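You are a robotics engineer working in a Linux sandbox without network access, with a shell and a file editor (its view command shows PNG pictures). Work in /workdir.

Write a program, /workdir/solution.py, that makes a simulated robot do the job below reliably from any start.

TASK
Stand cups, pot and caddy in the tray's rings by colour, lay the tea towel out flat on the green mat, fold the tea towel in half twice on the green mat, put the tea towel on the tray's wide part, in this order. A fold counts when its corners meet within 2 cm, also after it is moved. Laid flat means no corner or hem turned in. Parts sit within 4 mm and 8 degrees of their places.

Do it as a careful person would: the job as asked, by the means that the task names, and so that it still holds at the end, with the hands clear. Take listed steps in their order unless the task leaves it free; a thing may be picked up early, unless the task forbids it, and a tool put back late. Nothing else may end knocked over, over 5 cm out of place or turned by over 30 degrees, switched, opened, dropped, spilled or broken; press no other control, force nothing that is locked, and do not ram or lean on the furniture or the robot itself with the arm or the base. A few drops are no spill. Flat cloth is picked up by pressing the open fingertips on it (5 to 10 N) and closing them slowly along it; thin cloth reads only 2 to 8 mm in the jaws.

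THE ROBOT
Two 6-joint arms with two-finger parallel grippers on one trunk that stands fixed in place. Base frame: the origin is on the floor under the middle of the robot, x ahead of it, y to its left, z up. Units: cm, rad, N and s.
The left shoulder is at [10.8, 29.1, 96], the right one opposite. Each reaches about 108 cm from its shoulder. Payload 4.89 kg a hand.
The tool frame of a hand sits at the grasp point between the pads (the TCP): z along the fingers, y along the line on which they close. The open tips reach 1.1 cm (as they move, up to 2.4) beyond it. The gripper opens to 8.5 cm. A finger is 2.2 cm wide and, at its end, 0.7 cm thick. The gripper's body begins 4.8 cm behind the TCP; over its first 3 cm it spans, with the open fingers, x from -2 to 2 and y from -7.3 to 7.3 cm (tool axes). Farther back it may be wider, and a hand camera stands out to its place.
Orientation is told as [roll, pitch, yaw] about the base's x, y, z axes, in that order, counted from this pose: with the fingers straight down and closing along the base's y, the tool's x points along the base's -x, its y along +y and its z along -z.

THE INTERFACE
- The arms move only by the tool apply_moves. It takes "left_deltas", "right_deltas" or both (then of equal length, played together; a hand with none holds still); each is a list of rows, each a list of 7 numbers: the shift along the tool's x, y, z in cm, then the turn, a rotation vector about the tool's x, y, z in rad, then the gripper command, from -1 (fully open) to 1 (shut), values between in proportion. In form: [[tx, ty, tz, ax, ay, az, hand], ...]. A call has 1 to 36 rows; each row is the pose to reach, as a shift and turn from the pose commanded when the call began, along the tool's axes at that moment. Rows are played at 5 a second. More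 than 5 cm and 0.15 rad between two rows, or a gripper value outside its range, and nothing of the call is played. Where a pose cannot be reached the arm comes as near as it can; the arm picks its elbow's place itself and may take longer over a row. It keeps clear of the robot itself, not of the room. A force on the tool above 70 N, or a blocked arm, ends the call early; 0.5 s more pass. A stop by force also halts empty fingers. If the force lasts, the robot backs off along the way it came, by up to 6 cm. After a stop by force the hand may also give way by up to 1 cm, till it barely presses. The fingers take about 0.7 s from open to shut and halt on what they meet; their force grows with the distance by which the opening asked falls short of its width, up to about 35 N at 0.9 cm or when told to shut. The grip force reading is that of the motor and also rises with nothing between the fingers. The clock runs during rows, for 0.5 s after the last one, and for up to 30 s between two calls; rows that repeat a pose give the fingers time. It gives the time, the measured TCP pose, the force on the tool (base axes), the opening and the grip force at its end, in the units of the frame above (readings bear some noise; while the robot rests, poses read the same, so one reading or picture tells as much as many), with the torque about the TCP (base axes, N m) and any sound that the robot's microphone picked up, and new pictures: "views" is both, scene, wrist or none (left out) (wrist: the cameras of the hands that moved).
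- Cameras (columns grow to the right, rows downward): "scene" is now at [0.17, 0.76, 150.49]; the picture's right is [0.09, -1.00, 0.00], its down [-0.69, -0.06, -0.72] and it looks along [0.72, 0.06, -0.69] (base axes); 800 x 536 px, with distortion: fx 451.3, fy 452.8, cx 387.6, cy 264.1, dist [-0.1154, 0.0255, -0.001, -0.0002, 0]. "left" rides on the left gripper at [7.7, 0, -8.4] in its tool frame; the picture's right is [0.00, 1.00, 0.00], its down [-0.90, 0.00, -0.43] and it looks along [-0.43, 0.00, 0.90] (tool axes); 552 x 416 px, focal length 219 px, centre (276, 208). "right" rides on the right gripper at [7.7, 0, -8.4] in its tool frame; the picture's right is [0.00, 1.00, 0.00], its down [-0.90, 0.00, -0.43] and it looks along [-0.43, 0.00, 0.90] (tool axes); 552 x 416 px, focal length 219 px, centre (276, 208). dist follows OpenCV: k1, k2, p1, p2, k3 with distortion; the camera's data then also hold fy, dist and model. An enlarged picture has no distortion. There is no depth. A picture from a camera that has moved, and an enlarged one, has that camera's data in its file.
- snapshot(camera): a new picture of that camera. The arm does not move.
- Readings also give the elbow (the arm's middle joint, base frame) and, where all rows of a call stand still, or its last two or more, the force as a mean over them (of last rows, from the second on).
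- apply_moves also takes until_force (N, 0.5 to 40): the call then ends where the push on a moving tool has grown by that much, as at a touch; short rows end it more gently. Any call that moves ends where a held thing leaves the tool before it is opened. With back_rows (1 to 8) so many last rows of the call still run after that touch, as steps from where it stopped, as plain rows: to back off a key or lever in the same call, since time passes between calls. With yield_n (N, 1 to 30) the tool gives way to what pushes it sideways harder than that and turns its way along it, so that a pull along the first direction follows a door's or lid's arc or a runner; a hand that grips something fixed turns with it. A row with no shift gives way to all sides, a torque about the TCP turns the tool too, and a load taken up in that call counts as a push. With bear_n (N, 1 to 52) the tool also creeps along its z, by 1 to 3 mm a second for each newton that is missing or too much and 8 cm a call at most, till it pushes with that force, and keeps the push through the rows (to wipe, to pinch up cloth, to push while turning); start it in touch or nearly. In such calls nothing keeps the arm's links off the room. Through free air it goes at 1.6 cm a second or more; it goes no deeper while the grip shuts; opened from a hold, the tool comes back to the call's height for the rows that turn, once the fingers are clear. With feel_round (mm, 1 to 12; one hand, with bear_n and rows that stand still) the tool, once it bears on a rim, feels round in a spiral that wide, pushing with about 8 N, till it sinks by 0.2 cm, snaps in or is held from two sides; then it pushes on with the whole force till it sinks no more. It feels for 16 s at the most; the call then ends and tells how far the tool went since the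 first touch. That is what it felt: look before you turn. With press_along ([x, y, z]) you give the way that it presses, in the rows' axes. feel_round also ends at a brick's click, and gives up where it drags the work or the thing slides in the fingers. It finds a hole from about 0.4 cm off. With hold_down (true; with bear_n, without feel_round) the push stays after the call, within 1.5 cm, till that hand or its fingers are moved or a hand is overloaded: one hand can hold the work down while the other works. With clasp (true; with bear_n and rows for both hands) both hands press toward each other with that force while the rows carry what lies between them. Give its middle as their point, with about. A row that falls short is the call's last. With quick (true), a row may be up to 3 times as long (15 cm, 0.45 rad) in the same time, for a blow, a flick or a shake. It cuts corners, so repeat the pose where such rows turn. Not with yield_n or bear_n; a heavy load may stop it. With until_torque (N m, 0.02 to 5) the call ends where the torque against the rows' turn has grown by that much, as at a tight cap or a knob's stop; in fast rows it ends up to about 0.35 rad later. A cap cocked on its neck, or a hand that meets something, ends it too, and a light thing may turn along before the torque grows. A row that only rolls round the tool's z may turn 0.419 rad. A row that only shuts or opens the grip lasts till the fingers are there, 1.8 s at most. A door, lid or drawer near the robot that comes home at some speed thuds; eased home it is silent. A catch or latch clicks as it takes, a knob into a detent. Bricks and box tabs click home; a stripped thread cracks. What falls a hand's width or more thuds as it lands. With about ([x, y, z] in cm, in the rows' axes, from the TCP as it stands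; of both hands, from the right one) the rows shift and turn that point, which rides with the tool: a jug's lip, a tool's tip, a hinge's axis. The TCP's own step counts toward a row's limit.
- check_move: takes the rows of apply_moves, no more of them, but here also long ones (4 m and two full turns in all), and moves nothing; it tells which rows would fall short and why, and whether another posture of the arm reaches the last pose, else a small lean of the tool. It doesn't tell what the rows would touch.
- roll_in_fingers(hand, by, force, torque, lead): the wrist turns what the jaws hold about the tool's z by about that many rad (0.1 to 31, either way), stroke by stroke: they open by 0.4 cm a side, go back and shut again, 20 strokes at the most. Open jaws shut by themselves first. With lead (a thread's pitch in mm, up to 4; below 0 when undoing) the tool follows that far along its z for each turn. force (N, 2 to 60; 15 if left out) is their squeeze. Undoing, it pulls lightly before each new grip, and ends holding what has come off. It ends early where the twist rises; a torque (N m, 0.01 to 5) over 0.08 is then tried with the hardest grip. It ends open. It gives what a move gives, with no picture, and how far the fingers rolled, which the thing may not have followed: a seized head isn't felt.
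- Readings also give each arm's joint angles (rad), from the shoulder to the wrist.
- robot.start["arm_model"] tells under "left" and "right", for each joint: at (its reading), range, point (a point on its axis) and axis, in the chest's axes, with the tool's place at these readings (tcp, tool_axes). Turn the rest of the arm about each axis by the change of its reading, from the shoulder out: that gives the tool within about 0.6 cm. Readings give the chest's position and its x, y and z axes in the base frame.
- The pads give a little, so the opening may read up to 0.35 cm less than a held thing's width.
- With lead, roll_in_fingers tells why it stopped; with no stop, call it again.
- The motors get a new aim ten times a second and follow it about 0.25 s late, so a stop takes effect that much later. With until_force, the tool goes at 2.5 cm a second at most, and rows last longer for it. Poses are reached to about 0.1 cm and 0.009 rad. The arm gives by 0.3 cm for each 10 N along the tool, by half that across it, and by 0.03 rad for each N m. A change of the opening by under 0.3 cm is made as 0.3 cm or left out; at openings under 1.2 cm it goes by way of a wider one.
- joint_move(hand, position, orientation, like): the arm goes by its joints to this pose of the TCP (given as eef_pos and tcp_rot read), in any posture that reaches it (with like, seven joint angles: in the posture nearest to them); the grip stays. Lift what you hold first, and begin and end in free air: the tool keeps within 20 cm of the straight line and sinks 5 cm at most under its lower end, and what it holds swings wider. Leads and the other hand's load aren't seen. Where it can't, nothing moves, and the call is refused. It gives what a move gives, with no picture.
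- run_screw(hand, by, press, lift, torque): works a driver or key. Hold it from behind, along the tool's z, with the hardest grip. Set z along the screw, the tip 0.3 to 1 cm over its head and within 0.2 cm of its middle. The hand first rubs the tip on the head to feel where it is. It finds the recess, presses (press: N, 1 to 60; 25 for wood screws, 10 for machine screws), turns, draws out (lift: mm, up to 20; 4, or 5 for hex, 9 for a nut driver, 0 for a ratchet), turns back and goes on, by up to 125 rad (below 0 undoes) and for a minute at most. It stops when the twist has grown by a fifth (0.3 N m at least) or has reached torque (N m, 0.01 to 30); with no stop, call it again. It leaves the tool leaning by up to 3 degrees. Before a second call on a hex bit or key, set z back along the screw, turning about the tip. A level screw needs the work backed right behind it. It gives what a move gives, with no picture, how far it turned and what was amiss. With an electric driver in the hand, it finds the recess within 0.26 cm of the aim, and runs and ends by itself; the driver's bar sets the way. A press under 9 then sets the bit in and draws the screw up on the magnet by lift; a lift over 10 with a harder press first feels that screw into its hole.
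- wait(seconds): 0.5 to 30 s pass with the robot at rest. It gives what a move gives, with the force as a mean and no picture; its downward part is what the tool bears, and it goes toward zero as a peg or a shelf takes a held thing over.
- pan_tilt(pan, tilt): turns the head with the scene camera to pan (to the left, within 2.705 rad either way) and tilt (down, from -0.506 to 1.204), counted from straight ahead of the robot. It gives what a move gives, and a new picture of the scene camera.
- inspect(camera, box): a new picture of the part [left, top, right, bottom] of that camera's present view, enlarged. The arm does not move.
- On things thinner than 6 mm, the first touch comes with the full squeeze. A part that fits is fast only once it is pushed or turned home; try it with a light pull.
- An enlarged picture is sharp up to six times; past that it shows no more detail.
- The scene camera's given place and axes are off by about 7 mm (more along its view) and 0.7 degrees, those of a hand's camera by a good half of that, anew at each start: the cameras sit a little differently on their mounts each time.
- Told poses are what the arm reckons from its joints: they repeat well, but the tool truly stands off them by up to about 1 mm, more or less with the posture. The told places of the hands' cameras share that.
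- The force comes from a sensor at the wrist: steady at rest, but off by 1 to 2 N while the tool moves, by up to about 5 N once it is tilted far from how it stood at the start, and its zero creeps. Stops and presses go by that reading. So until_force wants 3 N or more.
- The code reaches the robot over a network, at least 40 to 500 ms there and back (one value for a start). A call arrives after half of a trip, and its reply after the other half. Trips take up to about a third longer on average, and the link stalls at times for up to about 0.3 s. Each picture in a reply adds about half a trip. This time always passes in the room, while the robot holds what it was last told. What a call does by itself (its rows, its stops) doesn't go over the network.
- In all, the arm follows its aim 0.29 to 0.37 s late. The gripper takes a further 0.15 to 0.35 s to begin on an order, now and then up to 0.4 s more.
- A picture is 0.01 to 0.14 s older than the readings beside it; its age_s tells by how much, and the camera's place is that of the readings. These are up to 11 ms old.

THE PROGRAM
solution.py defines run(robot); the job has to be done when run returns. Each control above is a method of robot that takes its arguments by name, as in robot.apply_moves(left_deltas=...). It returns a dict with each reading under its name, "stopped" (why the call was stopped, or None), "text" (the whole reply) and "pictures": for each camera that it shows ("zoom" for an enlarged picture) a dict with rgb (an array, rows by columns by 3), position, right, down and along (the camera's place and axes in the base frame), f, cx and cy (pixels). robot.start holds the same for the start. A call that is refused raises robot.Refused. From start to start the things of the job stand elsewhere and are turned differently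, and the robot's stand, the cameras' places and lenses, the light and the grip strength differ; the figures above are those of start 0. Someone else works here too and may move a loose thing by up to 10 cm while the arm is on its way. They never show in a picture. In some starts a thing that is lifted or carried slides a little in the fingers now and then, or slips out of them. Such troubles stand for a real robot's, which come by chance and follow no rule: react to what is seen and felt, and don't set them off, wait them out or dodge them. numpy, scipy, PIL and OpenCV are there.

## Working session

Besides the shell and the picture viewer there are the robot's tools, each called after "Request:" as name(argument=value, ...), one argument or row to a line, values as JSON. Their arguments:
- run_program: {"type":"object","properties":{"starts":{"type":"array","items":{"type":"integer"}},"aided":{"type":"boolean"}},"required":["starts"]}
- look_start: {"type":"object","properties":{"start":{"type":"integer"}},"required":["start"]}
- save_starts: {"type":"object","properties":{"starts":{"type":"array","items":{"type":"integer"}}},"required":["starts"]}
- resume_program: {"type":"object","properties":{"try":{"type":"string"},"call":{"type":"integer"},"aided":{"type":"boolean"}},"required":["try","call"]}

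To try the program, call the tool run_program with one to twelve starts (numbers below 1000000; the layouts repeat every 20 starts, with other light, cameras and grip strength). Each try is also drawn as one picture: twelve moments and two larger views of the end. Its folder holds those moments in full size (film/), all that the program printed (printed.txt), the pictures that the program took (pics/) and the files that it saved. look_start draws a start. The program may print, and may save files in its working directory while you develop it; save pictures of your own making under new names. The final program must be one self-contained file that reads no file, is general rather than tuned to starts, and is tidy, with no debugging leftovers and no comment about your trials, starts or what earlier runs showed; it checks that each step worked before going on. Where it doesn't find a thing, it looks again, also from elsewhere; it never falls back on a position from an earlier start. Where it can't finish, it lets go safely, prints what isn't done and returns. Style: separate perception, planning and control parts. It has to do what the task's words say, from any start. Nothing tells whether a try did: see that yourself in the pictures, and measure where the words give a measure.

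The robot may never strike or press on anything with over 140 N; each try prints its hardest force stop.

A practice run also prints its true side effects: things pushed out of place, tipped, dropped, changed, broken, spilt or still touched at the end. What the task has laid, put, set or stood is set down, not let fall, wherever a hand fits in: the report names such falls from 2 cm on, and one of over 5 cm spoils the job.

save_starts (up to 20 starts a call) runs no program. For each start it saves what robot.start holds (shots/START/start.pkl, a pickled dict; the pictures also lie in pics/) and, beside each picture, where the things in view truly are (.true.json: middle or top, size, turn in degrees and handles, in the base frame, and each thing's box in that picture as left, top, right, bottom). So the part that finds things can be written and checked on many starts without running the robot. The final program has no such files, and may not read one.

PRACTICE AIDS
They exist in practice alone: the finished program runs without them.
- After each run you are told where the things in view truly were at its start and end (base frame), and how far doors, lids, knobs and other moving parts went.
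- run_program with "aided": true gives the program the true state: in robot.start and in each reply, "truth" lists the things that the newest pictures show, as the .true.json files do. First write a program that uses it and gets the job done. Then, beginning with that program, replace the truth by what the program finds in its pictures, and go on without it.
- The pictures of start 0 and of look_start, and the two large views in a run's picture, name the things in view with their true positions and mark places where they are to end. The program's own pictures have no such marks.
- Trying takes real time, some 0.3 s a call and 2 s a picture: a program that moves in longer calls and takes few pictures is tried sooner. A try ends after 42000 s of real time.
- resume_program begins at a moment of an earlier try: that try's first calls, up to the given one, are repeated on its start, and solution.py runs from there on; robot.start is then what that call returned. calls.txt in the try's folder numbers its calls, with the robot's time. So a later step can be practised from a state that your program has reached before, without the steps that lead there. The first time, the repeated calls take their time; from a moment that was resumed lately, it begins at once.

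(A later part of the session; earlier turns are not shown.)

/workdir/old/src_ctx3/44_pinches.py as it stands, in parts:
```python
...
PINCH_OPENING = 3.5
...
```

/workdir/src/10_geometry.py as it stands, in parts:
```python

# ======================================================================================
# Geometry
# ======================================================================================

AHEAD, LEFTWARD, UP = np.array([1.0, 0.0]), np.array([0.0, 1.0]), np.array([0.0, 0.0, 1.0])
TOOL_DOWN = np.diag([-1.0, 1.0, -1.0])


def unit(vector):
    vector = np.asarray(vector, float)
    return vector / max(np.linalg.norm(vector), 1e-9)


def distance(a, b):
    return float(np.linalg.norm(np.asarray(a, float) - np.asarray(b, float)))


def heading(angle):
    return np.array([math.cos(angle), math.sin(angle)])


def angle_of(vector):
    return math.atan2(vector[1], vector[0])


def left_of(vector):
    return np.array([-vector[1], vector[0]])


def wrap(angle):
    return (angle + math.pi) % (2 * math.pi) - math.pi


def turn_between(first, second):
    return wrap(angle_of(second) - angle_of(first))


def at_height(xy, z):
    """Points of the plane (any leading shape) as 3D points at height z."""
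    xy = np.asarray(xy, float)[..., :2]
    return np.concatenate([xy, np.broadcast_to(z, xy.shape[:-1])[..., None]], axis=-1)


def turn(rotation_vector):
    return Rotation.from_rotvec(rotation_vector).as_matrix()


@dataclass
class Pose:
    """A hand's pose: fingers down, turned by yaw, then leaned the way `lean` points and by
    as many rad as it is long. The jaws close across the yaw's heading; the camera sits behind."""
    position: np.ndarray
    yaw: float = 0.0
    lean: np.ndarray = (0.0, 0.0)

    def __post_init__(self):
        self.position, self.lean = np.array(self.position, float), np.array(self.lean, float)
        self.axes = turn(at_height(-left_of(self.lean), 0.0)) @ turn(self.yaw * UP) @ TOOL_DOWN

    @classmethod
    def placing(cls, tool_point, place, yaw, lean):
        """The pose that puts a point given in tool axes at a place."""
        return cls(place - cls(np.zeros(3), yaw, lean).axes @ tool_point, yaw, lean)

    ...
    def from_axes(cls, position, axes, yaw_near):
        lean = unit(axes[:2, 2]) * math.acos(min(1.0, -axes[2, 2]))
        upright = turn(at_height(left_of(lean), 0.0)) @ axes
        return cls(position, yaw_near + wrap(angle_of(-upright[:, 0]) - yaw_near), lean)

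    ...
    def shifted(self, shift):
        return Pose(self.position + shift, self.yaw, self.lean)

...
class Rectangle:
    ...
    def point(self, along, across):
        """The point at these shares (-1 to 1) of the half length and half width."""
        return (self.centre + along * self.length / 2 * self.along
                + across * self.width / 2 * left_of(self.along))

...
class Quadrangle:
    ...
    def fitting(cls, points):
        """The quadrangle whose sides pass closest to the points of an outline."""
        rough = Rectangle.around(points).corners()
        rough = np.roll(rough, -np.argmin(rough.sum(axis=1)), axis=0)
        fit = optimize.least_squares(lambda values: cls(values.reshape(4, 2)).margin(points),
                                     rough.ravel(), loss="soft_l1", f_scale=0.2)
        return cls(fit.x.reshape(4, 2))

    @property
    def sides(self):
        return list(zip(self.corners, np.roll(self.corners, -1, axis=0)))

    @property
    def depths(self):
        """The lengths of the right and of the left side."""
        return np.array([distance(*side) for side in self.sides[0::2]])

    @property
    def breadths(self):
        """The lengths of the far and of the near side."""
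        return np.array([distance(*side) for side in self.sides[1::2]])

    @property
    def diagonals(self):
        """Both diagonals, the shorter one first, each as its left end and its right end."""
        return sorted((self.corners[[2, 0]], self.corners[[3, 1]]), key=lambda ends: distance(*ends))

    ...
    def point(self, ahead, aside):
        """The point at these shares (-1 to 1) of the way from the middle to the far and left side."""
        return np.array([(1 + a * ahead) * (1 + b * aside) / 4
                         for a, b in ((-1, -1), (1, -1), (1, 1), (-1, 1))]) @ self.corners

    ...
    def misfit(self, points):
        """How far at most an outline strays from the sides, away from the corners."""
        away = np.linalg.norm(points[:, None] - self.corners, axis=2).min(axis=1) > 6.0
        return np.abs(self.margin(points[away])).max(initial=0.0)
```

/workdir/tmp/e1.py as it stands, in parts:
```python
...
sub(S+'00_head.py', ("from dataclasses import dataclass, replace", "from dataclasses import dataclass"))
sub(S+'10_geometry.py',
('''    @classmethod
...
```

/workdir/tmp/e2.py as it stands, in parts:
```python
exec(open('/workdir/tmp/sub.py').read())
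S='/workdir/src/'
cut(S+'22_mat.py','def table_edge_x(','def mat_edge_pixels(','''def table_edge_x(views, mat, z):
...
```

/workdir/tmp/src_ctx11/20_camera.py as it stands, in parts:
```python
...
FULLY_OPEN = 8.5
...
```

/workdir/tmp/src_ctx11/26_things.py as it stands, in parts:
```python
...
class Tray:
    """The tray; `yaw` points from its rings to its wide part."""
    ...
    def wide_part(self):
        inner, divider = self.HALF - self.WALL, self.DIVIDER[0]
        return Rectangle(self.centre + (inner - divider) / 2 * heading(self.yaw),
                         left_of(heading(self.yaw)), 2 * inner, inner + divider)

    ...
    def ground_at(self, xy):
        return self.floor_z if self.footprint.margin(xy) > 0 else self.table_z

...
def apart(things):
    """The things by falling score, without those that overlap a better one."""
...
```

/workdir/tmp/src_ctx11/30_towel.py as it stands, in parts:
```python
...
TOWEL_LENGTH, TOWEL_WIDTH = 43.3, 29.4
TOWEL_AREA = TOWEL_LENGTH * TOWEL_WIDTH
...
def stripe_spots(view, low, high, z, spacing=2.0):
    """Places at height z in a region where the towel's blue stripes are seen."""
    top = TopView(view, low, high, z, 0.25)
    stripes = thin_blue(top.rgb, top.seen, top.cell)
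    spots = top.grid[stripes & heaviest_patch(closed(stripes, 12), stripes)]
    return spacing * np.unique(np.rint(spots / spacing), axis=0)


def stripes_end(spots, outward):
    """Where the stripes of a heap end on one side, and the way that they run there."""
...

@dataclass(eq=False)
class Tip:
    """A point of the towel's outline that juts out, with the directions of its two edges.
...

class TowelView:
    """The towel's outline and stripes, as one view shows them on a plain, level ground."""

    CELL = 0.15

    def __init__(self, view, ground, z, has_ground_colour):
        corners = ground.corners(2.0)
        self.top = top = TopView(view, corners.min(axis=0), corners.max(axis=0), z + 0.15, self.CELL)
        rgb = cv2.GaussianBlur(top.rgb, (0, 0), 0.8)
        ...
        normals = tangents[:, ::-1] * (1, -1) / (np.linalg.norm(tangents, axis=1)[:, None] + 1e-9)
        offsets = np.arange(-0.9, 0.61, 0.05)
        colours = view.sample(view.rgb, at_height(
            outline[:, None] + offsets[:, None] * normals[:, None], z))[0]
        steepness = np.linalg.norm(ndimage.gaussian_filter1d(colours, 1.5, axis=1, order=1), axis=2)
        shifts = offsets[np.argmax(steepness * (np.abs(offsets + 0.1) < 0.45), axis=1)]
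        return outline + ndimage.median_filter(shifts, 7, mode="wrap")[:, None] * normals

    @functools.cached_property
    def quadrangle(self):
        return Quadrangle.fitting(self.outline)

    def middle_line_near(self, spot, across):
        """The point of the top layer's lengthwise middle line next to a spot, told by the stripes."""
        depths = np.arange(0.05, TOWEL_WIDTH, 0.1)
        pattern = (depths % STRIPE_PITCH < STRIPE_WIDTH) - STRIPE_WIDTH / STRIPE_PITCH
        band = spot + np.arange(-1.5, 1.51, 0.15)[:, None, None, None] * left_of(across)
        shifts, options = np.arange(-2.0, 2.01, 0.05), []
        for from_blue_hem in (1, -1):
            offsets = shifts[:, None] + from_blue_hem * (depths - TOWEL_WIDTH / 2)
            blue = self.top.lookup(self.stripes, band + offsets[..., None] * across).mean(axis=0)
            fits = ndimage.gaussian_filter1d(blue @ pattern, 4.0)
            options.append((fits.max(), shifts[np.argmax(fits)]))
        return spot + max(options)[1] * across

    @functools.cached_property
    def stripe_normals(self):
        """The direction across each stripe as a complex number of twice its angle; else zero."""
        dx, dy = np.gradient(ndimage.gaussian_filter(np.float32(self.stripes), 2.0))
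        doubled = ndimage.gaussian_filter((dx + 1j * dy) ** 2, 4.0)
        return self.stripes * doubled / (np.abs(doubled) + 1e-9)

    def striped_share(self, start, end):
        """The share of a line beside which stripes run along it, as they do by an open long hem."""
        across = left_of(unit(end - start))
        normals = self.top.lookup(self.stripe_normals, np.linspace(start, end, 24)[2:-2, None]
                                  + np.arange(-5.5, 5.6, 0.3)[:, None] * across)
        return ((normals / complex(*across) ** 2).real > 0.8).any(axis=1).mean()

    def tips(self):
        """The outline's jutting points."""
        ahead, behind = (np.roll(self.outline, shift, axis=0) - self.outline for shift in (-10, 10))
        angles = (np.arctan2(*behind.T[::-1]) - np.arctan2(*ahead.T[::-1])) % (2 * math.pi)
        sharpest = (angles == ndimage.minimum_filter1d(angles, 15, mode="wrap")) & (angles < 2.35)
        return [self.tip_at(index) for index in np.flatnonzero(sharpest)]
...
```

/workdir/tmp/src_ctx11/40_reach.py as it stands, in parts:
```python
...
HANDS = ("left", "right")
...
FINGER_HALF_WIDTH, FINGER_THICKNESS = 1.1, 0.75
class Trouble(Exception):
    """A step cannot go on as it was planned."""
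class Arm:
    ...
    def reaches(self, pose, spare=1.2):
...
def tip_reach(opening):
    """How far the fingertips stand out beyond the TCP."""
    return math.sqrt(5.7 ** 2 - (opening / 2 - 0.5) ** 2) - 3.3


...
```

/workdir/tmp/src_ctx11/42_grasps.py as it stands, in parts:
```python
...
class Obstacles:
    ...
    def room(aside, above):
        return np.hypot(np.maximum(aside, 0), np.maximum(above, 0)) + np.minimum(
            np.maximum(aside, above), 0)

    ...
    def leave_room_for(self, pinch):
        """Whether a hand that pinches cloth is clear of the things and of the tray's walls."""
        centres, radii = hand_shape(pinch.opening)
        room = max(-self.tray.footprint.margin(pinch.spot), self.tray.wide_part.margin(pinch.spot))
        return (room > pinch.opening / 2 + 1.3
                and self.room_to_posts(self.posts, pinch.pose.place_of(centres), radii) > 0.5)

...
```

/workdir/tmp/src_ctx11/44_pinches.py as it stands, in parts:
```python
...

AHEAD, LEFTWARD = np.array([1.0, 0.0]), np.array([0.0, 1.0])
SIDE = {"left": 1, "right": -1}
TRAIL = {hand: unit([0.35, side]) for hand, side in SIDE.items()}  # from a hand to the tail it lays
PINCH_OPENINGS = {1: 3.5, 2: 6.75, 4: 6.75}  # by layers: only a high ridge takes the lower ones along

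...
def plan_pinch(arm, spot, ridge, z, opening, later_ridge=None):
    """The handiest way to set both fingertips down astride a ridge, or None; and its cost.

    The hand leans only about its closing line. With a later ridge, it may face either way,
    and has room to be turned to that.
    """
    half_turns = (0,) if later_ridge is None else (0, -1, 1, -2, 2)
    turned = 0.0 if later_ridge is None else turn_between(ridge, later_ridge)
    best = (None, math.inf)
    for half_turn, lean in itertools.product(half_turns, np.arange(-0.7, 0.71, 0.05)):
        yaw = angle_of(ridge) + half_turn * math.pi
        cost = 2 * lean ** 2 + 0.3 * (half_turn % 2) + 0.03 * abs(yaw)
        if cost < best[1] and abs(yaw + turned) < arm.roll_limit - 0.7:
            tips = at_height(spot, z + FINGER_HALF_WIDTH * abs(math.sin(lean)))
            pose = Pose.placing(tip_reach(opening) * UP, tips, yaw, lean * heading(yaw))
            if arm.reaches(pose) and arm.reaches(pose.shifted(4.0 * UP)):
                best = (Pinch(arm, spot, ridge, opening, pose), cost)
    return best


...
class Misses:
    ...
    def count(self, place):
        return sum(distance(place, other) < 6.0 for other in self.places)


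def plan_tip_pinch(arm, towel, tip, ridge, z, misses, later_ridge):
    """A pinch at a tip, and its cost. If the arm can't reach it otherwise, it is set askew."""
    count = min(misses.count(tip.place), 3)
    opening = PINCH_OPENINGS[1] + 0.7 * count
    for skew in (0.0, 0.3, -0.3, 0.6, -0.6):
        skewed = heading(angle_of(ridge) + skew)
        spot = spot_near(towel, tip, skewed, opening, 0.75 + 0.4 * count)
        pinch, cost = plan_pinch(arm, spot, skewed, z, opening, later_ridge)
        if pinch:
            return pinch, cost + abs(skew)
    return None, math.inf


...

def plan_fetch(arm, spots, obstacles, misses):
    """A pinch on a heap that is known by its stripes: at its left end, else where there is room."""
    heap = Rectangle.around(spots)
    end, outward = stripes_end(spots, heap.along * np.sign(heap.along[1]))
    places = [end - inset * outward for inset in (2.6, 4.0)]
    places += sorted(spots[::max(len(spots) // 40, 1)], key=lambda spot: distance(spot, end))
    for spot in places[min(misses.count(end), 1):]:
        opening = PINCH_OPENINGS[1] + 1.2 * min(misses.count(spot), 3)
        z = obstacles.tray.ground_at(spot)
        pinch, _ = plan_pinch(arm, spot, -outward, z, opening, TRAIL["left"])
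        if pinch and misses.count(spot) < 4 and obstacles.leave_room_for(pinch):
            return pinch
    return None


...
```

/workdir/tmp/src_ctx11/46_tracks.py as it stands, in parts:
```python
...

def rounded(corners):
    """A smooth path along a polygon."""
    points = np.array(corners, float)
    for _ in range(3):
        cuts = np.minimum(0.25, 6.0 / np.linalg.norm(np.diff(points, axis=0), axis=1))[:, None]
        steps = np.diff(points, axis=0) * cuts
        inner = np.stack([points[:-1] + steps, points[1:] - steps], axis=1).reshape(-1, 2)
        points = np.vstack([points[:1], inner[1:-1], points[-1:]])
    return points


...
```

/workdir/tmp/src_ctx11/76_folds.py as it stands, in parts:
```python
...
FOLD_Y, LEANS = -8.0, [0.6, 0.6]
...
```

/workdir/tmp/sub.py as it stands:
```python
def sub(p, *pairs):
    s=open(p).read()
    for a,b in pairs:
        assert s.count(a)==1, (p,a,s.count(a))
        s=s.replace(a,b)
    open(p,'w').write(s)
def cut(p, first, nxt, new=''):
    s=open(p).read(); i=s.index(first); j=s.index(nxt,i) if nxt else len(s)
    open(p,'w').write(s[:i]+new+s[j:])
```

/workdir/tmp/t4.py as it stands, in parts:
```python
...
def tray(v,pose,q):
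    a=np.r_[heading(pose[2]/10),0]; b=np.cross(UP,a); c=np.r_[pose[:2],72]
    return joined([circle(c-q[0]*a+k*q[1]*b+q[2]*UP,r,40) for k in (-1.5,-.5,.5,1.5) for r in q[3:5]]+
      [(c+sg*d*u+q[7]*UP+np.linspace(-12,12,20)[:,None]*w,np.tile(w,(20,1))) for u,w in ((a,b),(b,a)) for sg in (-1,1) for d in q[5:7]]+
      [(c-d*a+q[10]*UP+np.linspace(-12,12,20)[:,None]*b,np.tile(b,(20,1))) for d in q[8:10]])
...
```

```bash
cd /workdir; cat > tmp/e3.py <<'E'
exec(open('/workdir/tmp/sub.py').read())
S='/workdir/src/'
sub(S+'10_geometry.py', ('''def wrap(angle):''', '''def rotated(vector, angle):
    return vector[0] * heading(angle) + vector[1] * left_of(heading(angle))


def wrap(angle):'''))

# ---- towel perception
cut(S+'30_towel.py', '    def middle_line_near(', '    @functools.cached_property\n    def stripe_normals', '''    @functools.cached_property
    def corners(self):
        """The quadrangle's corners, each with how much of it is missing from the outline."""
        corners = []
        for place, following in self.quadrangle.sides:
            ways = np.array([rotated(unit(following - place), angle)
                             for angle in np.linspace(0.35, 1.22, 30)])
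            lacks = ((self.outline - place) @ ways.T).min(axis=0)
            corners.append(Corner(place, ways[np.argmax(lacks)], lacks.max()))
        return corners

    def is_spread(self, leeway):
        """Whether the towel shows its full size, with at most small corners turned in."""
        if self.area < 0.95 * TOWEL_AREA:
            return False
        outline = self.quadrangle
        lack = max(TOWEL_WIDTH - outline.depths.min(), TOWEL_LENGTH - outline.breadths.min(),
                   outline.misfit(self.outline))
        return lack < leeway and max(corner.lack for corner in self.corners) < 3.6

    def is_folded_to(self, length, width, leeway):
        """Whether the outline is that of layers which lie on each other and have this size."""
        if self.area < 0.85 * length * width:
            return False
        outline = self.quadrangle
        shorter, longer = sorted((outline.depths, outline.breadths), key=sum)
        return max(*(longer - length), *(shorter - width), outline.misfit(self.outline)) < leeway

''')
sub(S+'30_towel.py', ('''class TowelView:''', '''@dataclass
class Corner:
    """Where a corner of the spread towel belongs, and how far inward of that the cloth begins."""
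    place: np.ndarray
    inward: np.ndarray
    lack: float

    @property
    def is_turned_in(self):
        return self.lack > 0.85


class TowelView:'''),
('''@dataclass(eq=False)
class Tip:''', '''def stripes_front(view, near, way, z):
    """How far along a way the stripes of the folded towel reach, or None if they don't run so."""
    spots = stripe_spots(view, near - 17.0, near + 17.0, z, 0.25)
    if len(spots) < 100 or abs(Rectangle.around(spots).along @ way) < 0.97:
        return None
    return float(np.percentile(spots @ way, 99.5))


@dataclass(eq=False)
class Tip:'''))

# ---- pinches
sub(S+'44_pinches.py', ("AHEAD, LEFTWARD = np.array([1.0, 0.0]), np.array([0.0, 1.0])\n", ""),
("PINCH_OPENINGS = {1: 3.5, 2: 6.75, 4: 6.75}  # by layers: only a high ridge takes the lower ones along", "PINCH_OPENING, WIDE_OPENING = 3.5, 8.0\nLEANS = sorted(np.arange(-0.7, 0.71, 0.05), key=abs)"),
('''def turn_between(first, second):
    return wrap(angle_of(second) - angle_of(first))
''', '''def fingertips_on(spot, z, yaw, lean, opening):
    """The pose with both open fingertips at height z. For that it leans about its closing line."""
    tips = at_height(spot, z + FINGER_HALF_WIDTH * abs(math.sin(lean)))
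    return Pose.placing(tip_reach(opening) * UP, tips, yaw, lean * heading(yaw))


def can_set_down(arm, pose):
    return arm.reaches(pose) and arm.reaches(pose.shifted(4.0 * UP))
'''),
('''    The hand leans only about its closing line. With a later ridge, it may face either way,
    and has room to be turned to that.
''', '''    With a later ridge, the hand may face either way, and has room to be turned to that.
'''),
("itertools.product(half_turns, np.arange(-0.7, 0.71, 0.05))", "itertools.product(half_turns, LEANS)"),
('''            tips = at_height(spot, z + FINGER_HALF_WIDTH * abs(math.sin(lean)))
            pose = Pose.placing(tip_reach(opening) * UP, tips, yaw, lean * heading(yaw))
            if arm.reaches(pose) and arm.reaches(pose.shifted(4.0 * UP)):
''', '''            pose = fingertips_on(spot, z, yaw, lean, opening)
            if can_set_down(arm, pose):
'''),
("opening = PINCH_OPENINGS[1] + 0.7 * count", "opening = PINCH_OPENING + 0.7 * count"))
cut(S+'44_pinches.py', 'def plan_fetch(', None, '''def plan_fetch(arms, hand, spots, obstacles, misses):
    """A pinch on a heap that is known by its stripes: at its outer end, else where there is room."""
    heap = Rectangle.around(spots)
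    end, outward = stripes_end(spots, SIDE[hand] * np.sign(heap.along[1]) * heap.along)
    places = [end - inset * outward for inset in (2.6, 4.0)]
    places += sorted(spots[::max(len(spots) // 40, 1)], key=lambda spot: distance(spot, end))
    for spot in places[min(misses.count(end), 1):]:
        opening = PINCH_OPENING + 1.2 * min(misses.count(spot), 3)
        z = obstacles.tray.ground_at(spot)
        pinch, _ = plan_pinch(arms[hand], spot, -outward, z, opening, TRAIL[hand])
        if pinch and misses.count(spot) < 4 and obstacles.leave_room_for(pinch):
            return pinch
    return None


def plan_crease(arms, outline, z):
    """Pinches near both ends of the line that halves the towel's length; the left hand is nearer."""
    way = unit(outline.point(1, 0) - outline.point(-1, 0))
    pinches = {hand: plan_pinch(arms[hand], outline.point(-side, 0) + 1.8 * side * way, way, z,
                                PINCH_OPENING)[0] for hand, side in SIDE.items()}
    if not all(pinches.values()):
        raise Trouble("the towel's middle line is out of reach")
    return pinches


def plan_straddle(arm, edge, way, z):
    """A pinch with one finger just beyond the folded towel's closed end and one on the towel.

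    Shut toward the latter, it gathers all the layers. Its spot is where the jaws then are.
    """
    spot = edge + (0.8 - WIDE_OPENING) * way
    pinch, _ = plan_pinch(arm, spot + WIDE_OPENING / 2 * way, -left_of(way), z, WIDE_OPENING)
    if pinch is None:
        raise Trouble("the folded towel is out of reach")
    pinch.spot = spot
    return pinch
''')

open(S+'45_strokes.py','w').write('''

# ======================================================================================
# Planning: strokes of open fingertips that slide and smooth the towel
# ======================================================================================

OVERHANG = 5.7


def plan_stroke(arm, stations, offset, yaw, z, opening):
    """Poses of a hand that rides on cloth, at an offset and a yaw in the cloth's own axes.

    Stations tell where these axes are to be in turn: as x, y and angle.
    """
    for lean in LEANS:
        poses = [fingertips_on(station[:2] + rotated(offset, station[2]), z, yaw + station[2], lean,
                               opening) for station in np.array(stations)]
        if all(can_set_down(arm, pose) for pose in poses):
            return poses
    raise Trouble("a place on the towel is out of reach")


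def plan_shift(arm, spot, shift, z):
    return plan_stroke(arm, np.zeros(3) + [(0.0, 0.0, 0.0), (*shift, 0.0)], spot, 0.0, z, PINCH_OPENING)


def plan_slide(arms, towel, way, goal_x, z):
    """Strokes that slide the towel by its leading corners: to goal_x, but at least so far that
    a trailing hem that is turned under rolls out."""
    inside = towel.top.grid[towel.depth > 2.7]
    spots = {hand: inside[np.argmax(inside @ (way + SIDE[hand] * LEFTWARD))] for hand in HANDS}
    if spots["left"][1] - spots["right"][1] < 20:
        raise Trouble("the towel offers no two corners to slide it by")
    wanted = np.array([(goal_x - spot[0]) * way[0] - 2.7 for spot in spots.values()])
    shifts = np.clip(wanted.mean(), 6.5, 13.0) + np.clip(wanted - wanted.mean(), -2.0, 2.0)
    return {hand: plan_shift(arms[hand], spots[hand], shift * way, z)
            for hand, shift in zip(HANDS, shifts)}


def plan_squaring(arms, outline, z):
    """Strokes that draw the ends of a skewed towel's shorter diagonal apart."""
    ends = outline.diagonals[0]
    way = unit(ends[0] - ends[1])
    return {hand: plan_shift(arms[hand], end - SIDE[hand] * 5.0 * way,
                             SIDE[hand] * (outline.skew / 4 + 0.3) * way, z)
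            for hand, end in zip(HANDS, ends)}


def plan_quarter_turn(arms, outline, goal, z):
    """Strokes that turn the spread towel counterclockwise and bring its middle to a goal."""
    stations = np.linspace((*outline.point(0, 0), outline.bearing), (*goal, math.pi), 9)
    return {hand: plan_stroke(arms[hand], stations, 12.0 * side * AHEAD, -math.pi, z, PINCH_OPENING)
            for hand, side in SIDE.items()}


def plan_overhang(arms, outline, edge_x, middle_y, z):
    """Strokes that square the towel to the table's edge and slide its near hem straight over it.

    They go by the far hem, since the near one may be out of sight.
    """
    start = np.array([*outline.point(1, 0), outline.heading])
    end = np.array([edge_x - OVERHANG + TOWEL_WIDTH, middle_y, 0.0])
    run_in = np.clip(start[0] - end[0], 0.0, OVERHANG + 0.3)
    stations = [*np.linspace(start, end + (run_in, 0.0, 0.0), 3), end]
    back, aside = TOWEL_WIDTH - OVERHANG - 0.8 - WIDE_OPENING / 2, outline.breadths[0] / 2 - 1.8
    return {hand: plan_stroke(arms[hand], stations, (-back, side * aside), -side * math.pi / 2, z,
                              WIDE_OPENING) for hand, side in SIDE.items()}


def plan_line_up(arm, packet, goal, way, z):
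    """A stroke that turns the folded towel's left end the given way and slides it to a goal.

    It is never farther along that way than the goal once it has left its place.
    """
    middle, angle = packet.point(0, 0), angle_of(way)
    stations = [*np.linspace((*middle, packet.bearing), (*middle, angle), 7),
                (*(middle - max((middle - goal) @ way, 0.0) * way), angle), (*goal, angle)]
    return plan_stroke(arm, stations, (0.0, 0.0), -math.pi / 2, z, WIDE_OPENING)


def plan_scoop(arm, corner, z):
    """Poses that take a fingertip out over a corner and down on it. A flap that stands up there
    or lies on top is lifted over its fold and laid down."""
    flap = max(corner.lack, 1.2)
    insets, heights = np.array([(2 * flap + 0.6, 0.0), (2 * flap - 0.4, 0.2),
                                (flap - 0.3, 0.7 * flap), (0.0, 0.5 * flap), (0.0, -0.1)]).T
    stations = at_height(corner.place + (insets[:, None] - PINCH_OPENING / 2) * corner.inward, 0.0)
    yaw = wrap(2 * angle_of(left_of(corner.inward))) / 2
    poses = plan_stroke(arm, stations, (0.0, 0.0), yaw, z, PINCH_OPENING)
    return [pose.shifted(height * UP) for pose, height in zip(poses, heights)]
''')
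sub(S+'45_strokes.py', ("np.zeros(3) + [(0.0, 0.0, 0.0), (*shift, 0.0)], spot, 0.0, z, PINCH_OPENING)", "[(0.0, 0.0, 0.0), (*shift, 0.0)], spot, 0.0, z, PINCH_OPENING)"))
sub(S+'10_geometry.py', ('''    @property
    def bearing(self):''', '''    @property
    def heading(self):
        """The direction from the near side's middle to the far side's."""
        return angle_of(self.point(1, 0) - self.point(-1, 0))

    @property
    def bearing(self):'''))

cut(S+'46_tracks.py', 'def rounded(', None, '''class HemGrip:
    """Both hands side by side with their pads along a hem that runs across the robot.

    A station is x and height over the table of the lower fingertips, the fingers' pitch down from
    level, and the opening; x may be a pair, for the left and the right hand. The hands point a
    little to the side on which the hem lies, which spares the wrists.
    """

    def __init__(self, arms, ys, table_z):
        self.arms, self.ys, self.table_z = arms, np.array(ys), table_z
        between_arms = np.mean([arm.base for arm in arms.values()], axis=0)
        self.swing = math.atan2(self.ys.mean() - between_arms[1], 50.0)

    def pose(self, hand, x, height, pitch, opening):
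        index, yaw = HANDS.index(hand), self.swing - SIDE[hand] * math.pi / 2
        level = Pose(np.zeros(3), yaw, math.pi / 2 * heading(self.swing))
        axes = turn((0.0, pitch, 0.0)) @ level.axes
        tip = np.array([np.broadcast_to(x, 2)[index], self.ys[index], self.table_z + height])
        return Pose.from_axes(tip - axes @ (0.0, -SIDE[hand] * opening / 2, tip_reach(opening)),
                              axes, yaw)

    def paths(self, stations):
        return {hand: [self.pose(hand, *station) for station in stations] for hand in HANDS}

    def steepest_pitch(self, x, height, most):
        """How far, up to most, the hands can be pitched with their shut fingertips at a place."""
        return next((pitch for pitch in np.arange(most, math.pi / 2, -0.03) if all(
            self.arms[hand].reaches(self.pose(hand, x, height, pitch, 0.0), 0.8) for hand in HANDS)),
            math.pi / 2)


def hem_approach(edge_x):
    """Stations that bring the open jaws round the table's edge, the lower fingers passing beneath
    a hem that hangs there; that then lift the hem on those fingers; and that shut on it."""
    around = [(-8.0, 13.0, 1.3), (-8.0, 5.0, 1.3), (-6.0, -2.0, 0.8), (-1.8, -7.3, 0.25)]
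    lifting = [(2.1, -7.4, 0.25), (2.1, -6.2, 0.25), (-0.4, -3.3, 0.25), (-2.0, -1.5, 0.25)]
    shutting = [(edge_x - 2.0 - 1.2 * share, 2.0 * share - 1.5, 0.25 + 0.1 * share,
                 FULLY_OPEN * (1 - share)) for share in (*np.linspace(0.1, 1.0, 10), 1.0, 1.0, 1.0)]
    return (*([(edge_x + x, *rest, FULLY_OPEN) for x, *rest in part] for part in (around, lifting)),
            shutting)


def hem_release(x, pitch, far_x):
    """Stations that open the jaws while the hands come upright; and that then wipe the held flap
    down with the near fingers, up to far_x."""
    shares_and_openings = [(0.0, 1.3)] * 3 + [(0.1, 1.8), (0.25, 2.4), (0.45, 3.0), (0.65, 3.6),
                                              (0.85, 4.2), (1.0, 4.5), (1.0, 4.5)]
    opening = [(x, 2.0, pitch + share * (math.pi / 2 - pitch), width)
               for share, width in shares_and_openings]
    return opening, [(far_x - back, height, math.pi / 2, 4.5)
                     for back, height in ((1.8, 1.5), (0.5, 1.0), (0.5, 0.4))]


def way_into(tray):
    """The direction in which to enter the wide part, over one of its short sides."""
    along = tray.wide_part.along
    return along * np.sign(along @ (AHEAD + LEFTWARD))


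def towing_track(tray, start):
    """(Place, z) of a hand that tows the folded towel straight and low over the tray's rim, to
    where its leading end belongs. Hanging freely, the layers would shift against each other."""
    way, middle = way_into(tray), tray.wide_part.centre
    rim = middle - Tray.HALF * way
    return [(place, tray.table_z + height) for place, height in (
        (start + 0.15 * (rim - start), 2.5), (start + 0.6 * (rim - start), 5.0), (rim + 3.0 * way, 5.0),
        (middle + TOWEL_LENGTH / 4 * way, Tray.FLOOR + 0.9))]
''')
E
python3 tmp/e3.py
```

```text
(no output)
```

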